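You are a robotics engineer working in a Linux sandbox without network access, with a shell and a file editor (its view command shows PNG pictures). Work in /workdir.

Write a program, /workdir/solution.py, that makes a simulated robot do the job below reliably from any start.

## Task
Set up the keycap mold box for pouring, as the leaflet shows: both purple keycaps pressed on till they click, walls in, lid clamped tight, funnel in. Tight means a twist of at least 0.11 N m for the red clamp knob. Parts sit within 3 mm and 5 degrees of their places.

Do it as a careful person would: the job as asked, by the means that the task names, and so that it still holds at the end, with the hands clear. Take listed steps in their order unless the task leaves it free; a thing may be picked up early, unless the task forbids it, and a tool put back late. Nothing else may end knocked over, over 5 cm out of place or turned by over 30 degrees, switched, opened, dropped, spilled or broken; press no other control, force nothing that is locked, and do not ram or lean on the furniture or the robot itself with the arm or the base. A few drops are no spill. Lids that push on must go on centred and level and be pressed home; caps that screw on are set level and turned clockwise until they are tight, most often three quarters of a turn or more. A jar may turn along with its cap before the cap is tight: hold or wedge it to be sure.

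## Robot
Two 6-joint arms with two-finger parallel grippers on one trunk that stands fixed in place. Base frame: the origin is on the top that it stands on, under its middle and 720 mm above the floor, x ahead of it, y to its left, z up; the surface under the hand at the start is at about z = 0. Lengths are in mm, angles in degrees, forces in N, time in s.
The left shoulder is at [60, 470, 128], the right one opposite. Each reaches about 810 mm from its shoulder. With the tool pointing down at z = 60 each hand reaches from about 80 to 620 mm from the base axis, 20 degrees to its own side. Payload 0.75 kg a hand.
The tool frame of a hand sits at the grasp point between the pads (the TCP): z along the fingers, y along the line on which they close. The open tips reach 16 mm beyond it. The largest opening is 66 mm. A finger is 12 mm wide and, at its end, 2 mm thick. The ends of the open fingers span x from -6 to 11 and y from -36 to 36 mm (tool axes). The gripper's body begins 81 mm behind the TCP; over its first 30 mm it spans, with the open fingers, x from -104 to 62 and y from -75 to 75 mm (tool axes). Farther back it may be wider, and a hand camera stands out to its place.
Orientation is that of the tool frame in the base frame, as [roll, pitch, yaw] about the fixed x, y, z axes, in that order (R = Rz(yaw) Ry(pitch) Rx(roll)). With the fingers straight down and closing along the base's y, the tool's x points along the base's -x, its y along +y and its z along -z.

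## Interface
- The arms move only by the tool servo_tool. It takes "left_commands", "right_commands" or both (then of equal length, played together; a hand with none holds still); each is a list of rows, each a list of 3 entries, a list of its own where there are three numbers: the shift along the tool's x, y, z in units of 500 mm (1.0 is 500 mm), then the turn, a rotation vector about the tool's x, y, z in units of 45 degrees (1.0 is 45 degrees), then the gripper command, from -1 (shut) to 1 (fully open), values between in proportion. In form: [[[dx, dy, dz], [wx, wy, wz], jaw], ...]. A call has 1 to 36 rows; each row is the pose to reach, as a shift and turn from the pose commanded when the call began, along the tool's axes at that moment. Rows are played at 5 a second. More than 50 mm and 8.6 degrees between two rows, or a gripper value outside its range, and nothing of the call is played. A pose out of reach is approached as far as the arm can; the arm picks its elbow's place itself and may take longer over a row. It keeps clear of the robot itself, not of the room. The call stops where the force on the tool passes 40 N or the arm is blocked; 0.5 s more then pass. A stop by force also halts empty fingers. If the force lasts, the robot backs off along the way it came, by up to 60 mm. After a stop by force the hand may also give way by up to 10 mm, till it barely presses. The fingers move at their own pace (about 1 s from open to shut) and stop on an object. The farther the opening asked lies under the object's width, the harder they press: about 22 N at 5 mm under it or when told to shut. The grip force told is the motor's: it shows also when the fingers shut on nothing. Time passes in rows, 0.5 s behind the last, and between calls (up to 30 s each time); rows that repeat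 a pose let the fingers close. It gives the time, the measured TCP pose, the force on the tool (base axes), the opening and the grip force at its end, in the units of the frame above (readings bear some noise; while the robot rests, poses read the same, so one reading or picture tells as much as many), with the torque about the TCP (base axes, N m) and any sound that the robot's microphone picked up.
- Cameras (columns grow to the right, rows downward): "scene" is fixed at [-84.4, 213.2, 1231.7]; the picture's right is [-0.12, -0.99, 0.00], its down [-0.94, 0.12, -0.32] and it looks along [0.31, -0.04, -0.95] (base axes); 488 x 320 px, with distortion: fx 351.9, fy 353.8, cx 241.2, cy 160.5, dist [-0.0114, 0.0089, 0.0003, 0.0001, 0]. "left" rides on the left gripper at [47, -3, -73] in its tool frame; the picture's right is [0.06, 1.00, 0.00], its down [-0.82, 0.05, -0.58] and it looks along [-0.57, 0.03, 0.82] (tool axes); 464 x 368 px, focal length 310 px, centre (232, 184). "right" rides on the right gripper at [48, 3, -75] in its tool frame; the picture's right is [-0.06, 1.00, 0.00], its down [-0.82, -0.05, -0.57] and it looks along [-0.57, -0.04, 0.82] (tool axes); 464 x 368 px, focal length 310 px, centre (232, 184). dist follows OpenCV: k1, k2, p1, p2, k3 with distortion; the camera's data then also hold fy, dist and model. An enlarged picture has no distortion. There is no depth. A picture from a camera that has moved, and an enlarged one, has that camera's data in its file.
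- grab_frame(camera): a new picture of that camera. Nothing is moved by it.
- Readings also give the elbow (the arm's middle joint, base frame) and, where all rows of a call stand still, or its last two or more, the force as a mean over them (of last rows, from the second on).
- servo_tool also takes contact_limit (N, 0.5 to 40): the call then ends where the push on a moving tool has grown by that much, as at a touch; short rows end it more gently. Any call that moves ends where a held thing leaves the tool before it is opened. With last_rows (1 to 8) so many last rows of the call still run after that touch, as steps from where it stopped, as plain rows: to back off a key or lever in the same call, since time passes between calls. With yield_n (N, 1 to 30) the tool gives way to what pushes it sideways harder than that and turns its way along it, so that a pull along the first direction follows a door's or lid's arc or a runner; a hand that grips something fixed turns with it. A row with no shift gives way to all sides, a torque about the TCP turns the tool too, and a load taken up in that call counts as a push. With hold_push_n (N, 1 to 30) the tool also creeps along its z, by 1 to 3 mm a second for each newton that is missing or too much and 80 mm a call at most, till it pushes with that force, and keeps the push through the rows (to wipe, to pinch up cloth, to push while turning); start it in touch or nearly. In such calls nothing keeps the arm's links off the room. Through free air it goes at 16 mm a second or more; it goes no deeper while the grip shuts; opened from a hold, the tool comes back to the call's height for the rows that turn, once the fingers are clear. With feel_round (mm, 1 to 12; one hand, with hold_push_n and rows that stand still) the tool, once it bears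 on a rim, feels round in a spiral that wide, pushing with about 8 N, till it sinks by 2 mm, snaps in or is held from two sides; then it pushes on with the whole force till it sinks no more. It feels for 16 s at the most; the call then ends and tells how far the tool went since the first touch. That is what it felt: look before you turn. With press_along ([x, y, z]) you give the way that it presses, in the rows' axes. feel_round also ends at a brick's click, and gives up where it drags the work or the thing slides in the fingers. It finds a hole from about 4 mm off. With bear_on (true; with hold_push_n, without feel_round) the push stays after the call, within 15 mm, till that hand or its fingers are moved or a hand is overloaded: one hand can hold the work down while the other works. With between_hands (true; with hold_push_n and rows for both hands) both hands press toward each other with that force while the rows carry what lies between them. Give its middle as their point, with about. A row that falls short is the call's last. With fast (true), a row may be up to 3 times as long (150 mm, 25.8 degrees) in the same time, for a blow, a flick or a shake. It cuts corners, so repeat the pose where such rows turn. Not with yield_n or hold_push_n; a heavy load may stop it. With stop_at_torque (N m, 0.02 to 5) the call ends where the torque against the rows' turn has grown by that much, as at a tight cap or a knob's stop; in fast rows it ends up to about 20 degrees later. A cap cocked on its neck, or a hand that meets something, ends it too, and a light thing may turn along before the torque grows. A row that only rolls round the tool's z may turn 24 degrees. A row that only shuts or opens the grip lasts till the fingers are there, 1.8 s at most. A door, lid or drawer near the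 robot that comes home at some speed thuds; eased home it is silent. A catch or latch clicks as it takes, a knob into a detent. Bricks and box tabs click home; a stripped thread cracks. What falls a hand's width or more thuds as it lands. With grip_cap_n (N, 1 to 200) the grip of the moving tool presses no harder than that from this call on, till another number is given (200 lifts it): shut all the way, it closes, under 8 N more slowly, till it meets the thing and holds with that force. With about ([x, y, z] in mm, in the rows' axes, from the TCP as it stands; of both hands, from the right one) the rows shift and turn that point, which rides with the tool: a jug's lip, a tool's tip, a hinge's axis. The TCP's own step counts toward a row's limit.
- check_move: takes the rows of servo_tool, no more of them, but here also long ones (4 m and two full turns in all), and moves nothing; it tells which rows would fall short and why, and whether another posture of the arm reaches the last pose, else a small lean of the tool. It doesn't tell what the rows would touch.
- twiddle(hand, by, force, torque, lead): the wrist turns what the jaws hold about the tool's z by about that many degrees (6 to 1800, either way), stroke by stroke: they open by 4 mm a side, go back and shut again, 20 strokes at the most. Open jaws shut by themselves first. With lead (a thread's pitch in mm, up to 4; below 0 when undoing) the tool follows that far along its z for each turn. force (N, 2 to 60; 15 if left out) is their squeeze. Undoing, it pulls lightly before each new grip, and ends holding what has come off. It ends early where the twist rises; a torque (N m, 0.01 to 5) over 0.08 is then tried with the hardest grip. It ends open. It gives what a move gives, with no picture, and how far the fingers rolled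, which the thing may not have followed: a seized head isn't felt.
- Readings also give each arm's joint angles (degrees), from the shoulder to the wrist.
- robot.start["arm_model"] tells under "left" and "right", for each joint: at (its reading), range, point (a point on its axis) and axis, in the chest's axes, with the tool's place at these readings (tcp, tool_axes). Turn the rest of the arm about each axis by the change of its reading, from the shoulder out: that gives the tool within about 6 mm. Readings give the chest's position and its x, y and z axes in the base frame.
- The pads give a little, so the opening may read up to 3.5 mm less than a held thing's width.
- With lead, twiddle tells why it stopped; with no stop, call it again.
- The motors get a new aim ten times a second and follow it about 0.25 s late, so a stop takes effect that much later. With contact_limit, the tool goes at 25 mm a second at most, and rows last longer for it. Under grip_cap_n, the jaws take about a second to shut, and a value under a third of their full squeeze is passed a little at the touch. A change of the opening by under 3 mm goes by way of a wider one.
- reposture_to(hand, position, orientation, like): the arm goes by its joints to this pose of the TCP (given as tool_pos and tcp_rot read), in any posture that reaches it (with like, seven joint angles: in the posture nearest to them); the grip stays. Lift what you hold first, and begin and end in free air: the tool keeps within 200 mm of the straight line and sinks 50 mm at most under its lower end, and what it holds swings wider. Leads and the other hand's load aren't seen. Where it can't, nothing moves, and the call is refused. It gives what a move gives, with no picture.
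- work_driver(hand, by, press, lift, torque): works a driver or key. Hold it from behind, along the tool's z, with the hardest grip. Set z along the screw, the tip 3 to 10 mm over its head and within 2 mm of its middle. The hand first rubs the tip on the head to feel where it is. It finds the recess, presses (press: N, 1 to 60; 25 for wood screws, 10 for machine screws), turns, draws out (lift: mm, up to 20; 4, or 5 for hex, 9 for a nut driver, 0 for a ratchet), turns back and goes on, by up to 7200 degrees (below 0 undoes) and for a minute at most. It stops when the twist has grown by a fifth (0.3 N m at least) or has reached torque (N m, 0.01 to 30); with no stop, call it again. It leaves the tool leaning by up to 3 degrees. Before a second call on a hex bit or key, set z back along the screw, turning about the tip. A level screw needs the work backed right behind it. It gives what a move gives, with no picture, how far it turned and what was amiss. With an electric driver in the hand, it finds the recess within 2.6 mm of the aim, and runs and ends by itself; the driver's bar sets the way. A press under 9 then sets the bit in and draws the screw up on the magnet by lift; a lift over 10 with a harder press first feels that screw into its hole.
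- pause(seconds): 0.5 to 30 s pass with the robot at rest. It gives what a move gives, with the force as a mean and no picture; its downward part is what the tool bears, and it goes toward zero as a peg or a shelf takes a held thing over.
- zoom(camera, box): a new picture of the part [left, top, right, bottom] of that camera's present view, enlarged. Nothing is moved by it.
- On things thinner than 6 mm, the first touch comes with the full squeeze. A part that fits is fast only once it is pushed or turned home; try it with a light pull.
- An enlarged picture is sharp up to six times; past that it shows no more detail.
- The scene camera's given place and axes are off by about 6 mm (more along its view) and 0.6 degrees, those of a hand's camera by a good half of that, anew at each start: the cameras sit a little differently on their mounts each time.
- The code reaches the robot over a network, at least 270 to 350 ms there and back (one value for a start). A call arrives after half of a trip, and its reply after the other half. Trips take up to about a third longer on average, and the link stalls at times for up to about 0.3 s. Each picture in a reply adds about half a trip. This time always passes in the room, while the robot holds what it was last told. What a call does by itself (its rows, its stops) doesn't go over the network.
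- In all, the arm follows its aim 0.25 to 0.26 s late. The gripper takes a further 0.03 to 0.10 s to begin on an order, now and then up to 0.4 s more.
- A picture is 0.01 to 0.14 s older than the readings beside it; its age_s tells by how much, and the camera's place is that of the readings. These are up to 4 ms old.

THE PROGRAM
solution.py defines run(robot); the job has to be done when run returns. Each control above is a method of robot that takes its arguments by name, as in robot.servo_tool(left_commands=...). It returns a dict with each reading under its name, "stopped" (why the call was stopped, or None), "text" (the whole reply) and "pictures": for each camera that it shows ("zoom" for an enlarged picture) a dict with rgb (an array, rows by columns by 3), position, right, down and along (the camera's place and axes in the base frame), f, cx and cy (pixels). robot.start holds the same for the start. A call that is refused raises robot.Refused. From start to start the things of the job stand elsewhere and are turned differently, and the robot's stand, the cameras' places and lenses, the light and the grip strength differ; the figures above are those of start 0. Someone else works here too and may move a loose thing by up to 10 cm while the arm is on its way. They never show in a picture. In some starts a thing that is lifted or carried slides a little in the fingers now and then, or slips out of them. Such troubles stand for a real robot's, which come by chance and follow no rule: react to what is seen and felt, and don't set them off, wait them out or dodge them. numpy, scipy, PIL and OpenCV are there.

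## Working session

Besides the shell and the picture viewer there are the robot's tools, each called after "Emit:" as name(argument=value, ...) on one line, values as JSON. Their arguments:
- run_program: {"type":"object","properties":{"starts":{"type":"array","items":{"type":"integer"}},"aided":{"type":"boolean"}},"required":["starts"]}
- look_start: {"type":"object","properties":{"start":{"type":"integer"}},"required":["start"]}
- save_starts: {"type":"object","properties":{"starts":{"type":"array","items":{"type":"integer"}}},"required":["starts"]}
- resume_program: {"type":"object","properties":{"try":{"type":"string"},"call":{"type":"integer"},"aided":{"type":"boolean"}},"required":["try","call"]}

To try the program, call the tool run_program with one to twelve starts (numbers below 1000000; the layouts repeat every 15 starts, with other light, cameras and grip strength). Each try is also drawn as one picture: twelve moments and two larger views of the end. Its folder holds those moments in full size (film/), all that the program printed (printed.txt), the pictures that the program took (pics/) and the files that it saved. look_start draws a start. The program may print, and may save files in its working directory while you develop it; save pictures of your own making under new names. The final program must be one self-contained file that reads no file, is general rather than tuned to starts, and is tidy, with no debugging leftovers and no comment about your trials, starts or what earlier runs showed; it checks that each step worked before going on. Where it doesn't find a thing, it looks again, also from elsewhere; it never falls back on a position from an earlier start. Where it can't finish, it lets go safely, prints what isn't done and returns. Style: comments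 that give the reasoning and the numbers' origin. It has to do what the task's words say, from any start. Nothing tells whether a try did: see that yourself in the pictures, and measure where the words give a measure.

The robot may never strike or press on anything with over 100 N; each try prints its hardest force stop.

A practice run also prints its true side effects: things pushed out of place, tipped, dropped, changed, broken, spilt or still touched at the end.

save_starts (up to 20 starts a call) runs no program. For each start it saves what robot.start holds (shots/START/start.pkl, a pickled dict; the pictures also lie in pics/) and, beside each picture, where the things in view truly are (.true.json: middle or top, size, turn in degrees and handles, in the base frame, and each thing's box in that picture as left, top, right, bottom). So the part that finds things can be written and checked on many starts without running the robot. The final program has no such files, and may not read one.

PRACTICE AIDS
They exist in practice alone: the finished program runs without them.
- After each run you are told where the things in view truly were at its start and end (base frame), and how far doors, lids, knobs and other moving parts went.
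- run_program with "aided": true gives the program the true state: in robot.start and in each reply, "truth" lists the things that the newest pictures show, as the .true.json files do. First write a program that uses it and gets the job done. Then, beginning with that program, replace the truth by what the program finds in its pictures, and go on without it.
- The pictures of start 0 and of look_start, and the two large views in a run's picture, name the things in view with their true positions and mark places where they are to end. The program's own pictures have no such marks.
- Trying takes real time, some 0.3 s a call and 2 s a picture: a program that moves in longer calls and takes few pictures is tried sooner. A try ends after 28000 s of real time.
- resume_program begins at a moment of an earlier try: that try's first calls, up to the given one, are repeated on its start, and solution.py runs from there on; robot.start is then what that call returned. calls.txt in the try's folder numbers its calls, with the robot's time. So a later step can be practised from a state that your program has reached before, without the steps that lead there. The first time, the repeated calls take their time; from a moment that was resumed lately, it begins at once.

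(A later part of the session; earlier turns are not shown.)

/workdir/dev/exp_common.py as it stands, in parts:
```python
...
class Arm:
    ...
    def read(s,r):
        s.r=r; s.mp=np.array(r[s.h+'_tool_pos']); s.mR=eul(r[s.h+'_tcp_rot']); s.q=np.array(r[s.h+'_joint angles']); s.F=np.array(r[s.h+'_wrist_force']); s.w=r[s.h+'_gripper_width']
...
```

View /workdir/runs/005_start1/b0.png

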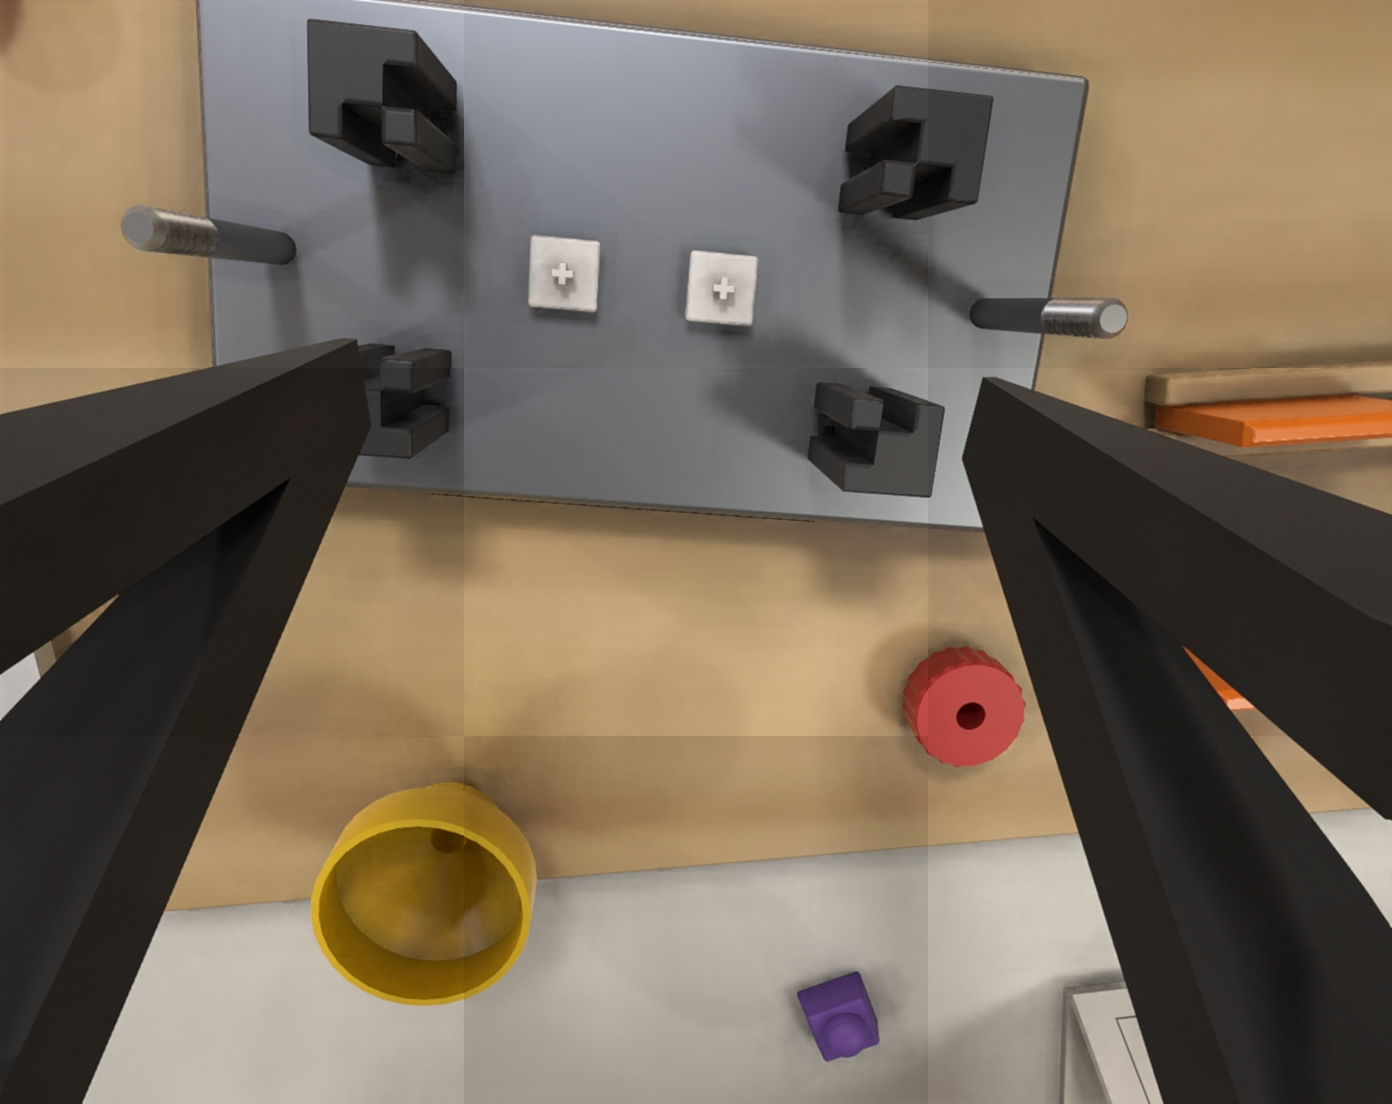

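View /workdir/runs/005_start1/b3.png

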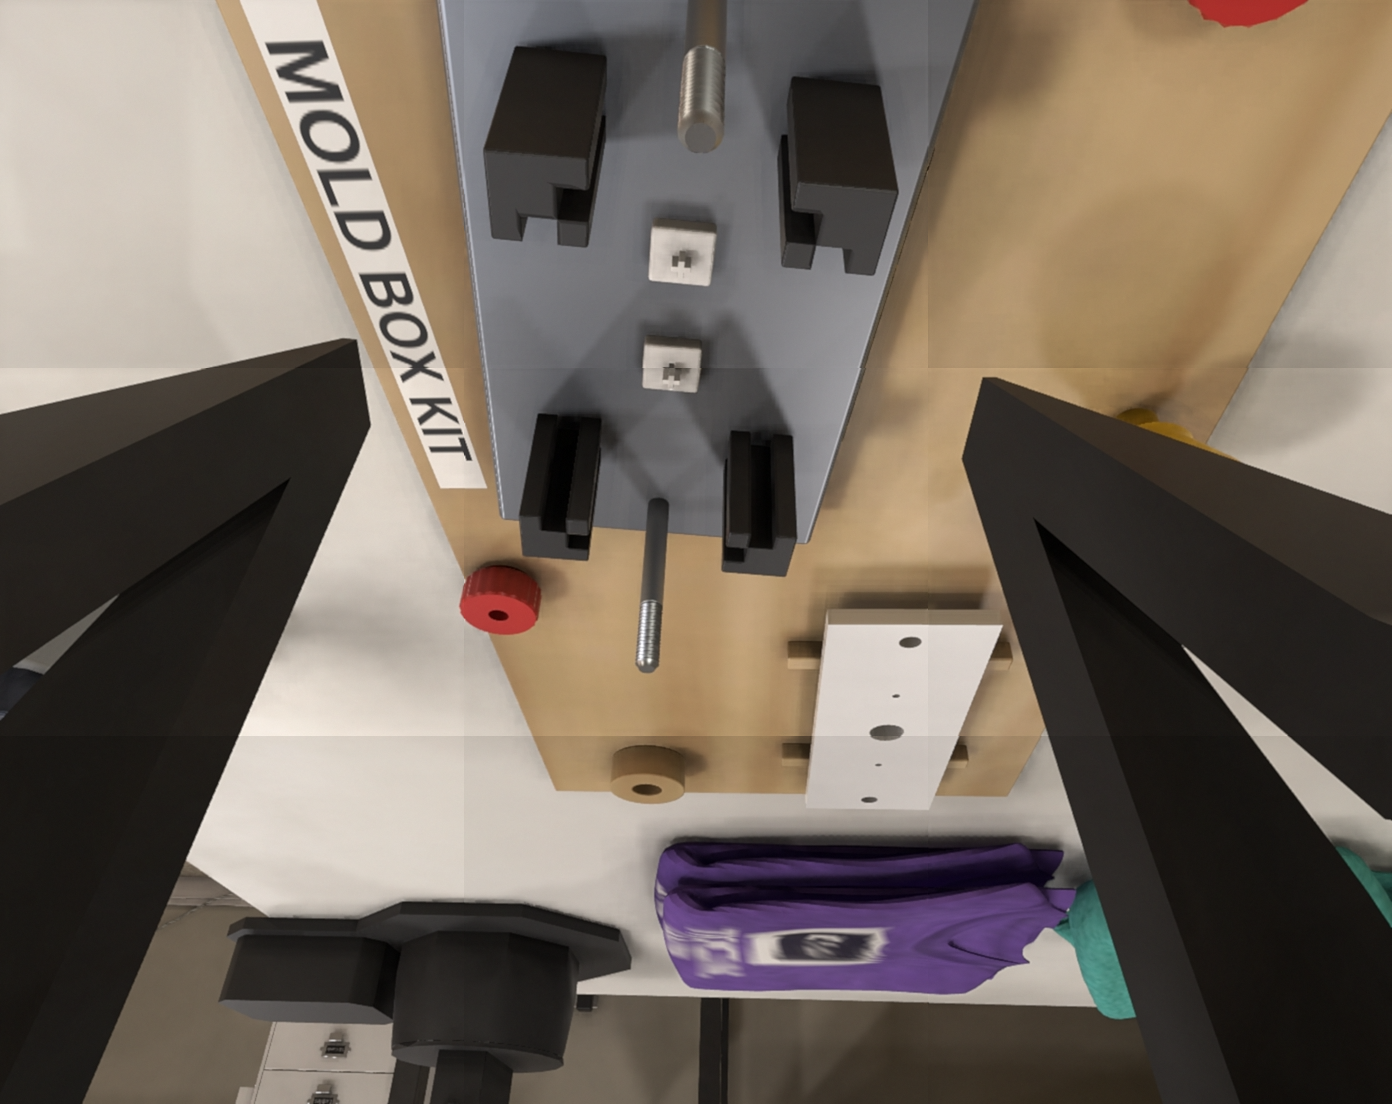

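View /workdir/runs/005_start1/w0.png

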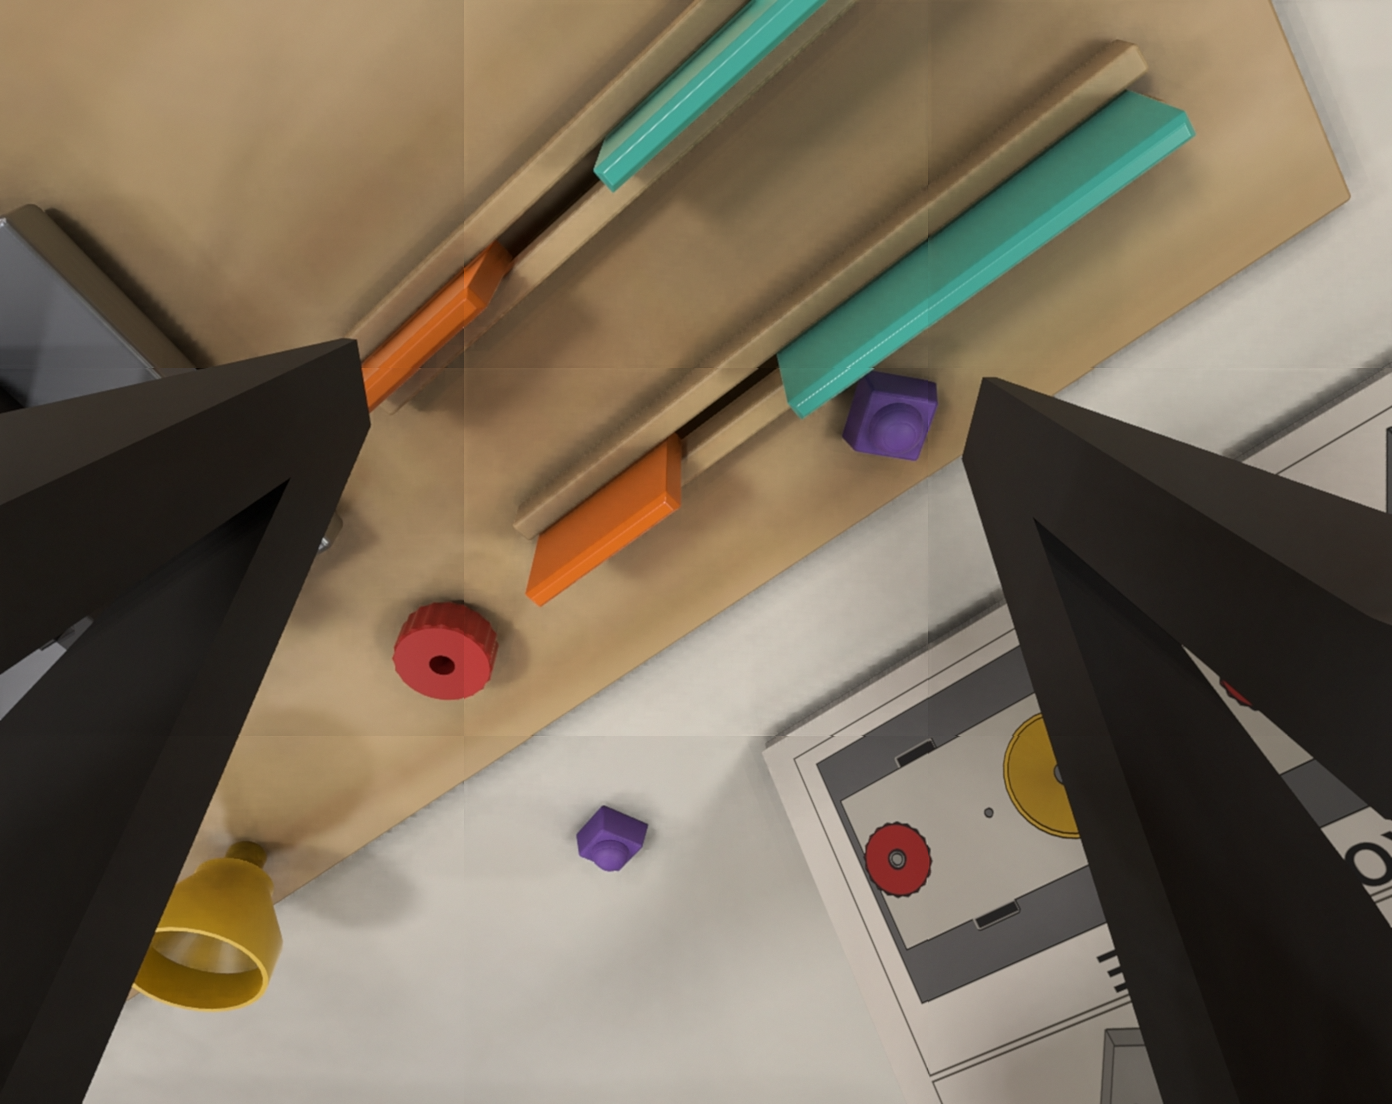

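View /workdir/runs/005_start1/l0.png

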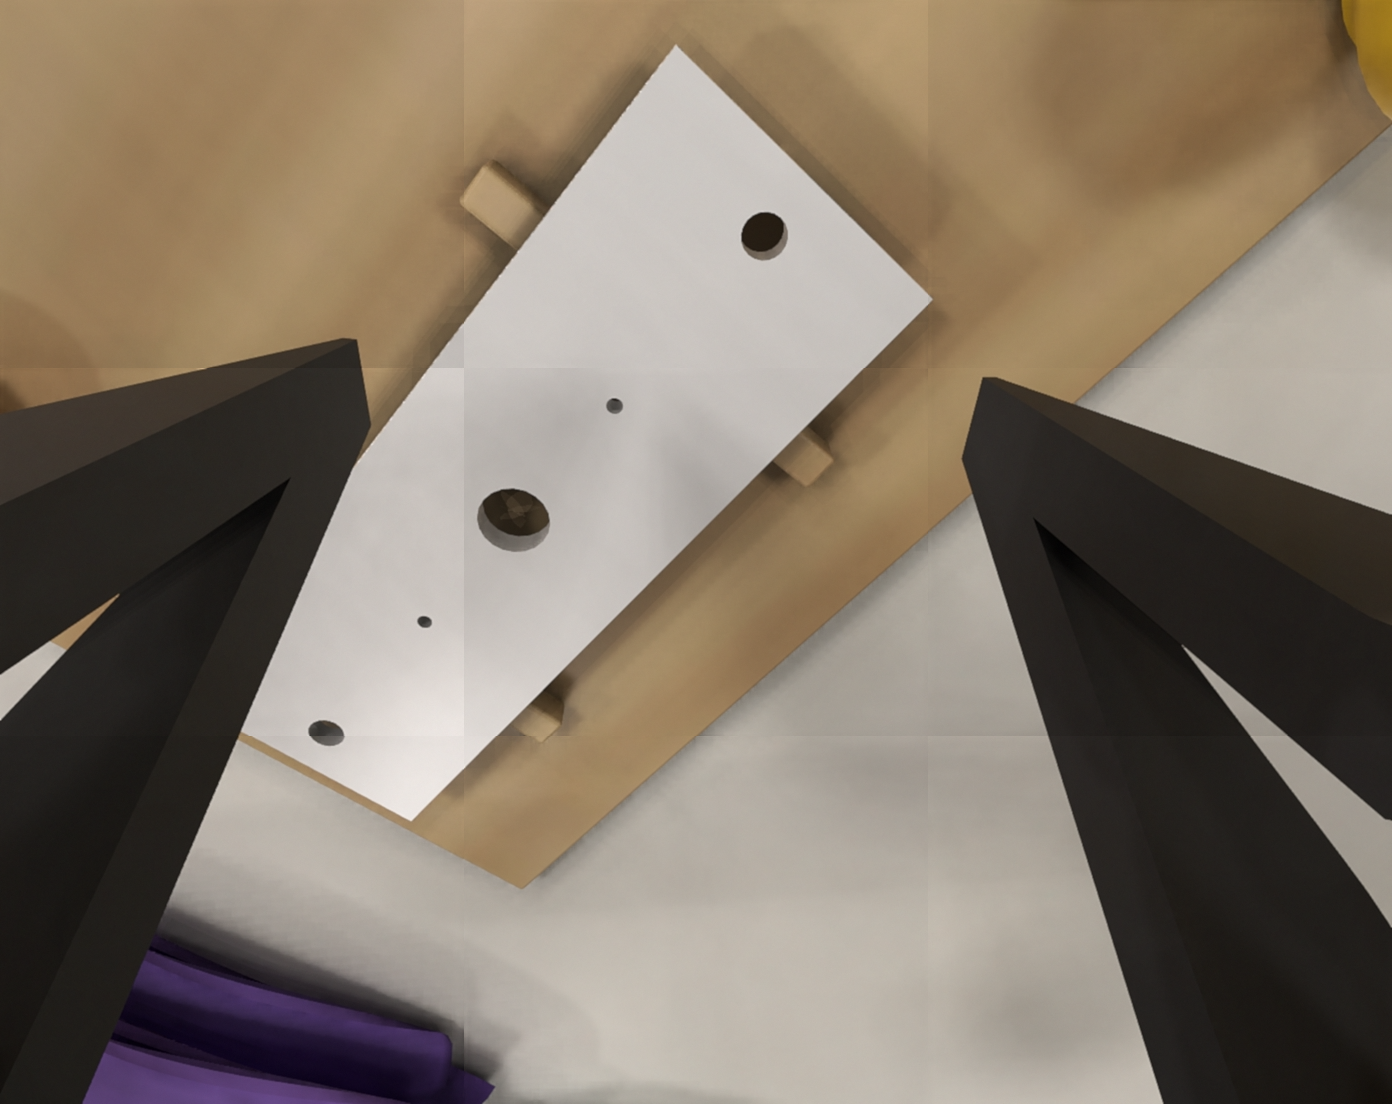

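```bash
cd /workdir; python3 -c "
import cv2,scipy,numpy; print(cv2.__version__,scipy.__version__,numpy.__version__)
try:
    import matplotlib; print('mpl')
except Exception as e: print(e)
"; pip list 2>/dev/null | head -30; free -g
cat > dev/ba0.py <<'E'
import numpy as np,pickle
from scipy.optimize import least_squares
from scipy.spatial.transform import Rotation as Rot
names='h sx hp px pw H x0 x1 x2 x3 y0 y1 y2 y3'.split()
g0=np.array([8,70,12,15,6.5,42,35,41,48,53,14,20,27,32.])
def pts(g):
    h,sx,hp,px,pw,H,x0,x1,x2,x3,y0,y1,y2,y3=g
    b0=[((82,45,h),(1087,80)),((-sx,0,66),(139,228)),((sx,0,66),(1113,318)),((-sx,0,h),(277,248)),((sx,0,h),(987,313)),
     ((-px-pw,pw,hp),(531,235)),((-px+pw,pw,hp),(600,241)),((-px+pw,-pw,hp),(597,312)),((-px-pw,-pw,hp),(528,306)),
     ((px-pw,pw,hp),(690,250)),((px+pw,pw,hp),(758,256)),((px+pw,-pw,hp),(752,326)),((px-pw,-pw,hp),(686,320)),
     ((-x3,y3,H),(308,20)),((-x0,y3,H),(416,32)),((-x0,y2,H),(417,65)),((-x1,y2,H),(384,62)),((-x1,y1,H),(384,106)),((-x2,y1,H),(343,102)),((-x2,y0,H),(344,136)),((-x3,y0,H),(310,134)),((-x0,y0,H),(417,142)),((-x0,y1,H),(417,110)),
     ((x3,y3,H),(993,96)),((x0,y3,H),(894,87)),((x0,y2,H),(891,119)),((x1,y2,H),(922,122)),((x1,y1,H),(913,162)),((x2,y1,H),(950,166)),((x2,y0,H),(946,200)),((x3,y0,H),(978,203)),((x0,y0,H),(880,194)),
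     ((x3,-y3,H),(931,496)),((x3,-y0,H),(944,406)),((x2,-y0,H),(914,404)),((x2,-y1,H),(912,433)),((x1,-y2,H),(876,466)),((x0,-y3,H),(845,490)),((x0,-y0,H),(853,398))]
    b3=[((-82,45,h),(501,518)),((-82,-45,h),(806,542)),((sx,0,66),(700,136)),((-sx,0,66),(647,666)),((-sx,0,h),(658,505)),
     ((x3,y3,H),(485,150)),((x3,y0,H),(588,158)),((x0,y3,H),(492,237)),((x0,y0,H),(587,246)),((x3,y3,h),(517,46)),((x3,y0,h),(606,56)),
     ((x3,-y3,H),(897,190)),((x3,-y0,H),(791,181)),((x0,-y3,H),(875,274)),((x0,-y0,H),(783,266)),((x3,-y3,h),(879,86)),((x3,-y0,h),(792,77)),
     ((-x3,y3,H),(524,555)),((-x3,y0,H),(589,560)),((-x3,-y3,H),(786,576)),((-x3,-y0,H),(723,570)),((-x0,y3,h),(538,414)),((-x0,-y3,h),(792,435)),
     ((px-pw,pw,hp),(649,280)),((px-pw,-pw,hp),(712,286)),((-px-pw,pw,hp),(643,387)),((-px-pw,-pw,hp),(697,392))]
    return b0,b3
P=[pickle.load(open(f'runs/005_start1/{n}.pkl','rb')) for n in ('b0','b3')]
Rb=Rot.from_euler('z',82,degrees=True).as_matrix(); tb=np.array([243,150,7.])
def res(v):
    out=[]
    for k,(p,l) in enumerate(zip(P,pts(v[12:]))):
        X=np.array([a for a,b in l])@Rb.T+tb; uv=np.array([b for a,b in l])
        R=Rot.from_rotvec(v[6*k:6*k+3]).as_matrix()@np.c_[p['right'],p['down'],p['along']]
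        c=(X-p['position']-v[6*k+3:6*k+6])@R
        out.append((c[:,:2]/c[:,2:]*p['f']+[p['cx'],p['cy']]-uv).ravel())
    return np.concatenate(out)
s=least_squares(res,np.r_[np.zeros(12),g0],loss='soft_l1')
print(dict(zip(names,s.x[12:].round(2)))); print(np.degrees(s.x[:3]),s.x[3:6],np.degrees(s.x[6:9]),s.x[9:12]); print(np.abs(s.fun).max(),s.fun.std()); print(P[0]['f'],P[0]['cx'],P[0]['cy'])
E
python3 dev/ba0.py
```

```text
4.12.0 1.16.1 2.3.5
No module named 'matplotlib'
               total        used        free      shared  buff/cache   available
Mem:               3           0           3           0           0           3
Swap:              0           0           0
{'h': np.float64(13.59), 'sx': np.float64(69.82), 'hp': np.float64(16.7), 'px': np.float64(15.38), 'pw': np.float64(6.6), 'H': np.float64(46.43), 'x0': np.float64(37.08), 'x1': np.float64(41.99), 'x2': np.float64(47.94), 'x3': np.float64(53.12), 'y0': np.float64(16.63), 'y1': np.float64(21.7), 'y2': np.float64(27.87), 'y3': np.float64(32.49)}
[ 2.15136822 -0.55966392  2.09473613] [1.45302984 0.49816018 2.53860726] [1.32370212 0.48110531 2.00697715] [1.8102172  4.24616958 2.81705402]
7.868832836528327 1.132814737498124
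930.5 695.8 551.9
```

```bash
cd /workdir; cat > dev/p1_geometry.py <<'E'
# ======================================================================================
# Poses: 4 x 4 matrices, lengths in mm, angles in degrees unless a name says otherwise
# ======================================================================================

EX, EY, EZ = np.eye(3)


def pose(R=None, p=(0, 0, 0)):
    T = np.eye(4)
    if R is not None:
        T[:3, :3] = R
    T[:3, 3] = p
    return T


def shift(x=0.0, y=0.0, z=0.0):
    return pose(p=(x, y, z))


def turn(axis, degrees):
    return pose(Rotation.from_rotvec(unit(axis) * np.radians(degrees)).as_matrix())


def inv(T):
    return pose(T[:3, :3].T, -T[:3, :3].T @ T[:3, 3])


def apply(T, points):
    return np.asarray(points, float) @ T[:3, :3].T + T[:3, 3]


def unit(v):
    v = np.asarray(v, float)
    return v / np.maximum(np.linalg.norm(v, axis=-1, keepdims=True), 1e-12)


def norm(v):
    return float(np.linalg.norm(v))


def rotvec(R):
    """The rotation vector of a matrix, in radians."""
    return Rotation.from_matrix(R[:3, :3]).as_rotvec()


def nudge(T, step):
    """T shifted by step[:3] and turned about its own origin by step[3:] (outer axes, radians)."""
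    return pose(Rotation.from_rotvec(step[3:]).as_matrix() @ T[:3, :3], T[:3, 3] + step[:3])


def difference(A, B):
    """The step with nudge(B, step) == A."""
    return np.r_[A[:3, 3] - B[:3, 3], rotvec(A[:3, :3] @ B[:3, :3].T)]


def apart(A, B):
    """The distance and the angle between two poses."""
    d = difference(A, B)
    return norm(d[:3]), np.degrees(norm(d[3:]))


def angle(a, b):
    return float(np.degrees(np.arccos(np.clip(unit(a) @ unit(b), -1, 1))))


def heading(v):
    return float(np.degrees(np.arctan2(v[1], v[0])))


def wrap(degrees, period=360.0):
    return (degrees + period / 2) % period - period / 2


def swing(a, b):
    """The shortest turn that takes direction a to direction b."""
    axis = np.cross(unit(a), unit(b))
    if norm(axis) < 1e-9:
        axis = np.cross(a, EX if abs(unit(a)[0]) < 0.9 else EY)
    return turn(axis, angle(a, b))
E
cat > dev/p2_shape.py <<'E'
# ======================================================================================
# Shapes: the edges that a picture of a thing shows, and the solids that hide them
# ======================================================================================


class Shape:
    """Points on a thing's edges and round faces, and convex solids that stand for its body.

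    An edge point is a row: place, tangent, the normals of its two faces, bevel radius, tone.
    The tone tells whether the thing is brighter (1) or darker (-1) than what lies round it.
    """

    def __init__(self, step=1.5):
        self.step = step
        self.edges = np.zeros((0, 14))
        self.rounds = np.zeros((0, 7))      # axis x, axis y, radius, z, normal (out, up), tone
        self.solids = []                    # planes n.x <= d, as rows (n, d)
        self.corners = np.zeros((0, 3))

    def edge(self, a, b, n1, n2, bevel=0.0, tone=0):
        a, b = np.array(a, float), np.array(b, float)
        count = max(2, int(round(norm(b - a) / self.step)))
        along = (np.arange(count)[:, None] + 0.5) / count
        rest = np.tile(np.r_[unit(b - a), unit(n1), unit(n2), bevel, tone], (count, 1))
        self.edges = np.vstack([self.edges, np.c_[a + along * (b - a), rest]])

    def solid(self, points):
        hull = ConvexHull(points)
        planes = np.unique(hull.equations.round(6), axis=0)
        self.solids.append(planes * [1, 1, 1, -1])
        self.corners = np.vstack([self.corners, np.asarray(points)[hull.vertices]])

    def block(self, low, high):
        self.solid(np.array(list(itertools.product(*zip(low, high))), float))

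    def prism(self, foot, top, bevel=0.0, tone=0, convex=True):
        """A body between two outlines, which run anticlockwise seen from above."""
        foot, top = np.array(foot, float), np.array(top, float)
        sides = unit(np.cross(np.roll(foot, -1, 0) - foot, top - foot))
        for i, side in enumerate(sides):
            j = (i + 1) % len(foot)
            self.edge(foot[i], foot[j], side, -EZ, bevel, tone)
            self.edge(top[i], top[j], side, EZ, bevel, tone)
            if np.cross(side, sides[j]) @ (top[j] - foot[j]) > 0:
                self.edge(foot[j], top[j], side, sides[j], bevel, tone)
        if convex:
            self.solid(np.vstack([foot, top]))

    def box(self, half_x, half_y, z0, z1, at=(0, 0), taper=0.0, bevel=0.0, tone=0):
        def outline(inset, z):
            return [(at[0] + sx * (half_x - inset), at[1] + sy * (half_y - inset), z)
                    for sx, sy in ((1, -1), (1, 1), (-1, 1), (-1, -1))]
        self.prism(outline(bevel, z0 + bevel), outline(bevel + taper, z1 - bevel), bevel, tone)

    def ring(self, radius, z, n1, n2, at=(0, 0), tone=0):
        """A circular edge; its faces' normals are given as (outward, upward)."""
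        count = max(10, int(2 * np.pi * radius / self.step))
        a = 2 * np.pi * (np.arange(count) + 0.5) / count
        out = np.c_[np.cos(a), np.sin(a), 0 * a]
        rows = np.c_[out * radius + [at[0], at[1], z], np.cross(EZ, out),
                     unit(out * n1[0] + EZ * n1[1]), unit(out * n2[0] + EZ * n2[1]),
                     0 * a, 0 * a + tone]
        self.edges = np.vstack([self.edges, rows])

    def lathe(self, profile, at=(0, 0), tone=0, solid=True):
        """A round face from its (radius, z) profile, bottom up. Only its outline shows."""
        profile = np.array(profile, float)
        for a, b in zip(profile, profile[1:]):
            count = max(1, int(round(norm(b - a) / self.step)))
            normal = unit([b[1] - a[1], a[0] - b[0]])
            rows = [np.r_[at, a + (b - a) * (k + 0.5) / count, normal, tone] for k in range(count)]
            self.rounds = np.vstack([self.rounds, rows])
        if solid:
            around = np.radians(np.arange(0, 360, 30))
            self.solid(np.array([(at[0] + r * np.cos(t), at[1] + r * np.sin(t), z)
                                 for r, z in profile for t in around]))

    def outline(self, eye):
        """Edge points that face an eye: place, tangent, outward way, tone, whether on the outline."""
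        e = self.edges
        view = unit(eye - e[:, :3])
        f1, f2 = np.sum(e[:, 6:9] * view, 1), np.sum(e[:, 9:12] * view, 1)
        keep = (np.maximum(f1, f2) > 0.02) & (np.abs(np.sum(e[:, 3:6] * view, 1)) < 0.97)
        e, view, rim = e[keep], view[keep], (np.minimum(f1, f2) <= 0.02)[keep]
        middle = unit(e[:, 6:9] + e[:, 9:12])
        out = unit(np.cross(e[:, 3:6], view))
        out *= np.where(np.sum(out * middle, 1) < 0, -1, 1)[:, None]
        places = e[:, :3] + e[:, 12:13] * np.where(rim[:, None], out, middle)
        parts = [(places, e[:, 3:6], out, e[:, 13] * rim, rim)]

        # A round face's outline lies where its normal is square to the line of sight.
        r = self.rounds
        to_eye = eye[:2] - r[:, :2]
        cosine = ((r[:, 4] * r[:, 2] + r[:, 5] * (r[:, 3] - eye[2]))
                  / (r[:, 4] * np.linalg.norm(to_eye, axis=1) + 1e-9))
        keep = np.abs(cosine) < 0.995
        r, to_eye, cosine = r[keep], to_eye[keep], cosine[keep]
        for sign in (1, -1):
            a = np.arctan2(to_eye[:, 1], to_eye[:, 0]) + sign * np.arccos(cosine)
            radial = np.c_[np.cos(a), np.sin(a), 0 * a]
            places = np.c_[r[:, :2], r[:, 3]] + radial * r[:, 2:3]
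            out = radial * r[:, 4:5] + EZ * r[:, 5:6]
            parts.append((places, unit(np.cross(out, eye - places)), out, r[:, 6], np.ones(len(r), bool)))
        return [np.concatenate(column) for column in zip(*parts)]

    def hides(self, points, eye, margin=-0.1):
        """Which points lie behind or inside a solid (grown by margin), seen from eye."""
        hidden = np.zeros(len(points), bool)
        rays = eye - points
        for planes in self.solids:
            room = planes[:, 3] + margin - points @ planes[:, :3].T
            rate = rays @ planes[:, :3].T
            cut = room / np.where(np.abs(rate) < 1e-9, 1e-9, rate)
            enter = np.where(rate < -1e-9, cut, 0).max(1)
            leave = np.where(rate >= -1e-9, cut, 1).min(1)
            hidden |= np.maximum(enter, 0) < np.minimum(leave, 1)
        return hidden
E
cat > dev/p4_fit.py <<'E'
# ======================================================================================
# Pictures, and fitting a shape's edges to them
# ======================================================================================


class Picture:
    """A picture with its camera's pose (x right, y down, z along the view) and lens."""

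    def __init__(self, data, camera=None):
        self.rgb = np.ascontiguousarray(data["rgb"][:, :, :3])
        self.f = float(data["f"])
        # The given centre counts from the picture's corner, array indices from a pixel's middle.
        self.centre = np.array([data["cx"], data["cy"]], float) - 0.5
        self.size = np.array(self.rgb.shape[1::-1])
        self.camera = given_camera(data) if camera is None else camera
        self.blockers = []                  # (shape, pose) of what may stand in front: the fingers
        self.smooth = cv2.GaussianBlur(self.rgb.astype(np.float32), (0, 0), 0.8)

    @property
    def eye(self):
        return self.camera[:3, 3]

    def project(self, points):
        c = apply(inv(self.camera), points)
        return c[..., :2] / np.maximum(c[..., 2:], 1.0) * self.f + self.centre

    def ray(self, pixel):
        pixel = np.asarray(pixel, float)
        flat = (pixel - self.centre) / self.f
        return unit(np.concatenate([flat, np.ones_like(flat[..., :1])], -1)) @ self.camera[:3, :3].T

    def on_level(self, pixel, z):
        """Where the ray through a pixel meets the height z."""
        ray = self.ray(pixel)
        return self.eye + ray * (z - self.eye[2]) / np.minimum(ray[..., 2:], -1e-3)

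    def scale(self, point):
        """Pixels per mm at a point."""
        return self.f / max((np.asarray(point) - self.eye) @ self.camera[:3, 2], 1.0)

    def shows(self, points, border=2, others=()):
        """Which points are inside the frame and not behind the fingers or the other things."""
        points = np.atleast_2d(points)
        pixels = self.project(points)
        seen = np.all((pixels > border) & (pixels < self.size - 1 - border), axis=1)
        for shape, T, margin in [(s, T, 0.7) for s, T in self.blockers] + [(s, T, 0.3) for s, T in others]:
            back = inv(T)
            seen[seen] = ~shape.hides(apply(back, points[seen]), apply(back, self.eye), margin)
        return seen

    def colours(self, pixels):
        xy = np.asarray(pixels, np.float32)
        flat = xy.reshape(len(xy), -1, 2)
        found = cv2.remap(self.smooth, flat, None, cv2.INTER_LINEAR, borderMode=cv2.BORDER_REPLICATE)
        return found.reshape(xy.shape[:-1] + (3,))


def given_camera(data):
    axes = np.c_[data["right"], data["down"], data["along"]]
    return pose(Rotation.from_matrix(axes).as_matrix(), data["position"])


def visible_edges(shape, T, picture, others=()):
    """The shape's edge points that the picture shows: own place, pixel, outward way, tone, on outline."""
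    eye = apply(inv(T), picture.eye)
    places, tangents, outs, tones, rim = shape.outline(eye)
    keep = picture.shows(apply(T, places), others=others)
    keep[keep] = ~shape.hides(places[keep] + 0.05 * outs[keep], eye)
    places, tangents, outs = places[keep], tangents[keep], outs[keep]
    pixels = picture.project(apply(T, places))
    along = unit(picture.project(apply(T, places + 0.1 * tangents)) - pixels)
    across = np.c_[-along[:, 1], along[:, 0]]
    outward = picture.project(apply(T, places + 0.1 * outs)) - pixels
    across *= np.where(np.sum(across * outward, 1) < 0, -1, 1)[:, None]
    return places, pixels, across, tones[keep], rim[keep]


def edge_candidates(picture, pixels, across, tones, rim, reach, paint, count=4):
    """The clearest steps of colour on a line across each edge point: offsets (px) and merits."""
    reach = int(np.ceil(reach)) + 1
    offsets = np.arange(-reach - 1, reach + 2)
    along = np.c_[-across[:, 1], across[:, 0]]
    line = pixels[:, None] + offsets[None, :, None] * across[:, None]
    colours = sum(picture.colours(line + k * along[:, None]) for k in (-1.2, 0, 1.2)) / 3
    change = (colours[:, 2:] - colours[:, :-2]) / 2
    strength = np.linalg.norm(change, axis=2)
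    # Steps are judged against the local brightness, so that black on dark grey counts too.
    contrast = strength / (25 + colours[:, 1:-1].mean(2))
    merit = np.clip((contrast - 0.012) / 0.08, 0, 1) ** 0.7
    merit *= np.where(change.sum(2) * tones[:, None] > 0, 0.15, 1.0)
    if paint is not None:
        # On the outline of a coloured part its colour has to end; a shadow's edge is no good.
        own = paint_score(colours, paint)
        padded = np.pad(own, ((0, 0), (2, 2)), "edge")
        ends = np.clip(2 * (padded[:, :-6] - padded[:, 6:]), 0.05, 1)
        inside = np.clip(2 * np.minimum(padded[:, :-6], padded[:, 6:]), 0.05, 1)
        merit *= np.where(rim[:, None], ends, 0.6 * inside)
    left, middle, right = strength[:, :-2], strength[:, 1:-1], strength[:, 2:]
    merit = np.where((middle > left) & (middle >= right), merit[:, 1:-1], 0)
    exact = offsets[2:-2] + 0.5 * (left - right) / np.minimum(left - 2 * middle + right, -1e-6)
    best = np.argsort(-merit, axis=1)[:, :count]
    merit = np.take_along_axis(merit, best, 1)
    return np.where(merit > 0, np.take_along_axis(exact, best, 1), 1e3), merit


Fit = collections.namedtuple("Fit", "pose score count weight")


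def fit(shape, start, pictures, reach, spread=(30, 30, 30, 20, 20, 20), prior=None, paint=None, others=()):
    """Move a shape from `start` till its edges lie on those of the pictures.

    reach is how far off (mm) the edges may be at first. `spread` (mm and degrees, outer axes)
    tells how far the pose may be from `prior`. The score is the share of edge points that found
    their edge, and `weight` is the inverse covariance of the pose.
    """
    T = start.copy()
    prior = start if prior is None else prior
    stiffness = np.diag(1 / np.r_[spread[:3], np.radians(spread[3:])] ** 2)
    weight, score, total = stiffness, 0.0, 0
    finest = 2.5 / max(p.scale(T[:3, 3]) for p in pictures)
    stages = [max(reach * 0.55 ** k, finest) for k in range(12) if reach * 0.55 ** k > finest * 0.55]
    for stage in stages + [finest]:
        measured = []
        for picture in pictures:
            places, pixels, across, tones, rim = visible_edges(shape, T, picture, others)
            if len(places):
                pixel_reach = np.clip(stage * picture.scale(T[:3, 3]), 2.5, 80)
                found = edge_candidates(picture, pixels, across, tones, rim, pixel_reach, paint)
                measured.append((picture, places, pixels, across, rim, pixel_reach) + found)
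        total = sum(len(m[1]) for m in measured)
        if total < 12:
            return Fit(T, 0.0, total, stiffness)
        for narrowing in (0.6, 0.5, 0.4, 0.3):
            weight = stiffness.copy()
            pull = stiffness @ difference(prior, T)
            hits = wanted = 0.0
            for picture, places, pixels, across, rim, pixel_reach, offsets, merit in measured:
                points = apply(T, places)
                now = picture.project(points)
                miss = offsets - np.sum((now - pixels) * across, 1)[:, None]
                sigma = narrowing * pixel_reach
                belief = merit * np.exp(-0.5 * (miss / sigma) ** 2)
                belief /= belief.sum(1, keepdims=True) + 0.15
                depth = (points - picture.eye) @ picture.camera[:3, 2]
                flat = np.sum((now - picture.centre) * across, 1)
                slope = np.c_[picture.f * across, -flat] / depth[:, None] @ picture.camera[:3, :3].T
                J = np.c_[slope, np.cross(points - T[:3, 3], slope)]
                # Inner edges are rounded and shaded, so they count less than the outline.
                trust = np.where(rim, 1.0, 0.3)
                weight += J.T @ (J * (trust * belief.sum(1))[:, None]) / sigma ** 2
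                pull += J.T @ (trust * np.sum(belief * miss, 1)) / sigma ** 2
                hits += trust @ np.any((np.abs(miss) < 1.3) & (merit > 0.15), axis=1)
                wanted += trust.sum()
            T = nudge(T, np.linalg.solve(weight, pull))
            score = hits / wanted
    return Fit(T, score, total, weight)
E
cat > dev/p0_head.py <<'E'
import collections
import itertools

import cv2
import numpy as np
from scipy.optimize import least_squares
from scipy.spatial import ConvexHull
from scipy.spatial.transform import Rotation
E
cat > dev/tools.py <<'E'
import pickle, json, glob, os, sys
def draw(pic, items, scale=1, others=()):
    im=cv2.resize(pic.rgb,None,fx=scale,fy=scale,interpolation=cv2.INTER_CUBIC).copy()
    for k,(shape,T) in enumerate(items):
        pl,px,ac,to,rim=visible_edges(shape,T,pic,others)
        for p,r in zip(px,rim):
            cv2.circle(im,tuple(np.round(((p+0.5)*scale-0.5)*16).astype(int)),14,[(0,255,0),(255,255,0),(255,0,255),(0,255,255)][k%4] if r else (0,160,255),-1,cv2.LINE_AA,4)
    return im
def save(name,im): cv2.imwrite(name,im[:,:,::-1])
def loadpic(path):
    d=json.load(open(path+'.json')); d['rgb']=cv2.imread(path+'.png')[:,:,::-1].copy(); return d
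def shape_fit(make, g, free, obs, paint=None, rounds=3, verbose=True, reach=1.0):
    """obs: list of [picture, T, others]; fits shape parameters and poses together"""
    g=dict(g)
    for it in range(rounds):
        sh=make(**g); rows=[]; rhs=[]; n=len(obs); scores=[]
        for k,o in enumerate(obs):
            pic=o[0]; others=o[2] if len(o)>2 else ()
            f=fit(sh,o[1],[pic],reach,paint=paint,others=others); o[1]=T=f.pose; scores.append(round(f.score,2))
            pl,px,ac,to,rim=visible_edges(sh,T,pic,others)
            pr=max(3,0.6*reach*pic.scale(T[:3,3]))
            off,me=edge_candidates(pic,px,ac,to,rim,pr,paint)
            b=me*np.exp(-.5*(off/(0.5*pr))**2); j=b.argmax(1); w=b[np.arange(len(j)),j]*np.where(rim,1,.3); d=off[np.arange(len(j)),j]; d[w<1e-3]=0
            J=np.zeros((len(pl),6*n+len(free)))
            for a in range(6):
                s=np.zeros(6); s[a]=1e-3 if a<3 else 1e-5
                J[:,6*k+a]=np.sum((pic.project(apply(nudge(T,s),pl))-px)*ac,1)/s[a]
            from scipy.spatial import cKDTree
            eye=apply(inv(T),pic.eye)
            for a,name in enumerate(free):
                g2=dict(g); g2[name]+=0.01
                p2,t2=make(**g2).outline(eye)[:2]; dist,idx=cKDTree(p2).query(pl)
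                J[:,6*n+a]=np.where(dist<0.05,np.sum((pic.project(apply(T,p2[idx]))-px)*ac,1)/0.01,0)
            rows.append(J*np.sqrt(w)[:,None]); rhs.append(d*np.sqrt(w))
        J=np.vstack(rows); r=np.concatenate(rhs); H=J.T@J+np.diag([1e-4]*(6*n)+[1.0]*len(free)); x=np.linalg.solve(H,J.T@r)
        for k,o in enumerate(obs): o[1]=nudge(o[1],x[6*k:6*k+6])
        for a,name in enumerate(free): g[name]+=x[6*n+a]
        if verbose: print(scores,'rms',round(float(np.std(r-J@x)),2),{k:round(float(g[k]),2) for k in free})
    sd=np.sqrt(np.diag(np.linalg.inv(H)))[6*n:]
    if verbose: print('sd',dict(zip(free,sd.round(2).tolist())))
    return g
E
cat > dev/t_base.py <<'E'
for f in 'p0_head p1_geometry p2_shape p4_fit tools'.split(): exec(open(f'/workdir/dev/{f}.py').read())
def make(h,sx,sr,st,ch,hp,px,pw,H,x0,x1,x2,x3,y0,y1,y2,y3,bev,bp):
    s=Shape(1.2)
    s.box(82,45,0,h,bevel=bev)
    for a in (1,-1):
        s.box(pw,pw,h-bp,hp,at=(a*px,0),tone=1,bevel=bp)
        s.lathe([(sr,h),(sr,st-ch)],at=(a*sx,0)); s.ring(sr-ch,st,(0,1),(1,1),at=(a*sx,0)); s.ring(sr,st-ch,(1,0),(1,1),at=(a*sx,0)); s.ring(sr,h,(1,0),(0,-1),at=(a*sx,0))
        for b in (1,-1):
            for poly in ([(x3,y3),(x0,y3),(x0,y2),(x1,y2),(x1,y1),(x2,y1),(x2,y0),(x3,y0)],[(x0,y0),(x1,y0),(x1,y1),(x0,y1)]):
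                poly=[(a*x,b*y) for x,y in poly][::a*b]
                s.prism([(x,y,h) for x,y in poly],[(x,y,H) for x,y in poly],tone=-1,convex=False)
            for (xa,xb,ya,yb) in ((x0,x1,y0,y1),(x0,x3,y2,y3),(x2,x3,y0,y3),(x1,x3,y1,y3)):
                s.block((a*xa,b*ya,h),(a*xb,b*yb,H))
    return s
g=dict(h=12.5,sx=70,sr=3,st=66,ch=0.8,hp=16,px=15.3,pw=6.6,H=46,x0=37,x1=42,x2=48,x3=53,y0=16.8,y1=21.8,y2=27.9,y3=32.6,bev=0.5,bp=0.3)
fm=np.zeros((1104,1392),np.uint8)
cv2.fillPoly(fm,[np.array([(0,405),(360,332),(378,425),(88,1104),(0,1104)]),np.array([(1392,505),(980,370),(955,460),(1157,1104),(1392,1104)])],1)
class P2(Picture):
    def shows(self,points,border=2,others=()):
        s=super().shows(points,border,others); px=np.clip(self.project(np.atleast_2d(points)).astype(int),0,[1391,1103]); return s&(fm[px[:,1],px[:,0]]==0)
T0=shift(243,150,7)@turn(EZ,82)
obs=[]
if __name__=='__main__':
  for n in 'b0 b1 b2 b3 b4'.split():
    pic=P2(pickle.load(open(f'/workdir/runs/005_start1/{n}.pkl','rb')))
    import time; t=time.time()
    f=fit(make(**g),T0,[pic],14); print(n,f.score,f.count,time.time()-t,difference(f.pose,T0)*[1,1,1,57.3,57.3,57.3]); obs.append([pic,f.pose])
  g=shape_fit(make,g,[k for k in g if k not in('bp',)],obs,rounds=4)
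  for k,o in enumerate(obs): save(f'/workdir/pics/fb{k}.png',draw(o[0],[(make(**g),o[1])])); print(difference(o[1],T0)*[1,1,1,57.3,57.3,57.3])
E
python3 dev/t_base.py
```

```text
b0 0.6090974845294544 1518 0.35306215286254883 [-3.61284085 -8.09580449 -0.87642305 -2.21681668  0.82910873 -2.09665001]
b1 0.6699629171817059 1782 0.3721890449523926 [-2.12532721 -7.50311537 -1.57991952 -0.35459266  0.73753862 -2.317425  ]
b2 0.6649794670996086 1276 0.34145259857177734 [-8.02842785 -2.94266295 -1.83229412 -1.48072544  1.32186425 -2.06072081]
b3 0.738728750923873 1682 0.3832128047943115 [-5.19073065 -8.36333336  0.66090257 -1.74697286 -0.35539148 -1.98437648]
b4 0.6728985300413873 1806 0.35525989532470703 [-3.18252886 -9.53313891  0.92949388 -0.66693349 -0.1878932  -2.15574893]
[np.float64(0.69), np.float64(0.68), np.float64(0.66), np.float64(0.74), np.float64(0.68)] rms 0.57 {'h': 12.77, 'sx': 69.75, 'sr': 2.96, 'st': 66.14, 'ch': 0.79, 'hp': 16.2, 'px': 15.36, 'pw': 6.55, 'H': 46.39, 'x0': 37.02, 'x1': 41.95, 'x2': 48.0, 'x3': 52.99, 'y0': 16.66, 'y1': 21.68, 'y2': 27.8, 'y3': 32.58, 'bev': 0.5}
[np.float64(0.74), np.float64(0.74), np.float64(0.71), np.float64(0.76), np.float64(0.73)] rms 0.56 {'h': 12.84, 'sx': 69.55, 'sr': 2.97, 'st': 66.11, 'ch': 0.84, 'hp': 16.33, 'px': 15.36, 'pw': 6.53, 'H': 46.49, 'x0': 37.01, 'x1': 41.91, 'x2': 47.99, 'x3': 52.94, 'y0': 16.57, 'y1': 21.61, 'y2': 27.71, 'y3': 32.56, 'bev': 0.59}
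[np.float64(0.74), np.float64(0.77), np.float64(0.76), np.float64(0.77), np.float64(0.75)] rms 0.56 {'h': 12.89, 'sx': 69.42, 'sr': 2.98, 'st': 66.05, 'ch': 0.89, 'hp': 16.4, 'px': 15.34, 'pw': 6.52, 'H': 46.51, 'x0': 36.99, 'x1': 41.87, 'x2': 47.96, 'x3': 52.88, 'y0': 16.51, 'y1': 21.54, 'y2': 27.65, 'y3': 32.53, 'bev': 0.74}
[np.float64(0.73), np.float64(0.77), np.float64(0.76), np.float64(0.77), np.float64(0.75)] rms 0.56 {'h': 12.94, 'sx': 69.35, 'sr': 2.98, 'st': 66.03, 'ch': 0.93, 'hp': 16.46, 'px': 15.35, 'pw': 6.52, 'H': 46.54, 'x0': 36.97, 'x1': 41.85, 'x2': 47.94, 'x3': 52.83, 'y0': 16.48, 'y1': 21.5, 'y2': 27.62, 'y3': 32.51, 'bev': 0.8}
sd {'h': 0.09, 'sx': 0.03, 'sr': 0.01, 'st': 0.1, 'ch': 0.04, 'hp': 0.09, 'px': 0.02, 'pw': 0.01, 'H': 0.08, 'x0': 0.02, 'x1': 0.03, 'x2': 0.03, 'x3': 0.03, 'y0': 0.01, 'y1': 0.02, 'y2': 0.02, 'y3': 0.02, 'bev': 0.09}
[-3.66429612 -8.11113206 -1.22020492 -2.24032852  0.94004679 -2.11391174]
[-2.4101086  -7.4351913  -1.62553432 -0.39718584  0.46872413 -2.3582599 ]
[-8.09046978 -2.91267709 -1.91604454 -1.36932039  1.32225736 -2.0612422 ]
[-5.06583247 -7.81177255  0.73596667 -1.75277701 -0.3959639  -2.0223067 ]
[-3.50648896 -8.89959309  1.078794   -0.62246441 -0.39720776 -2.06142337]
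```

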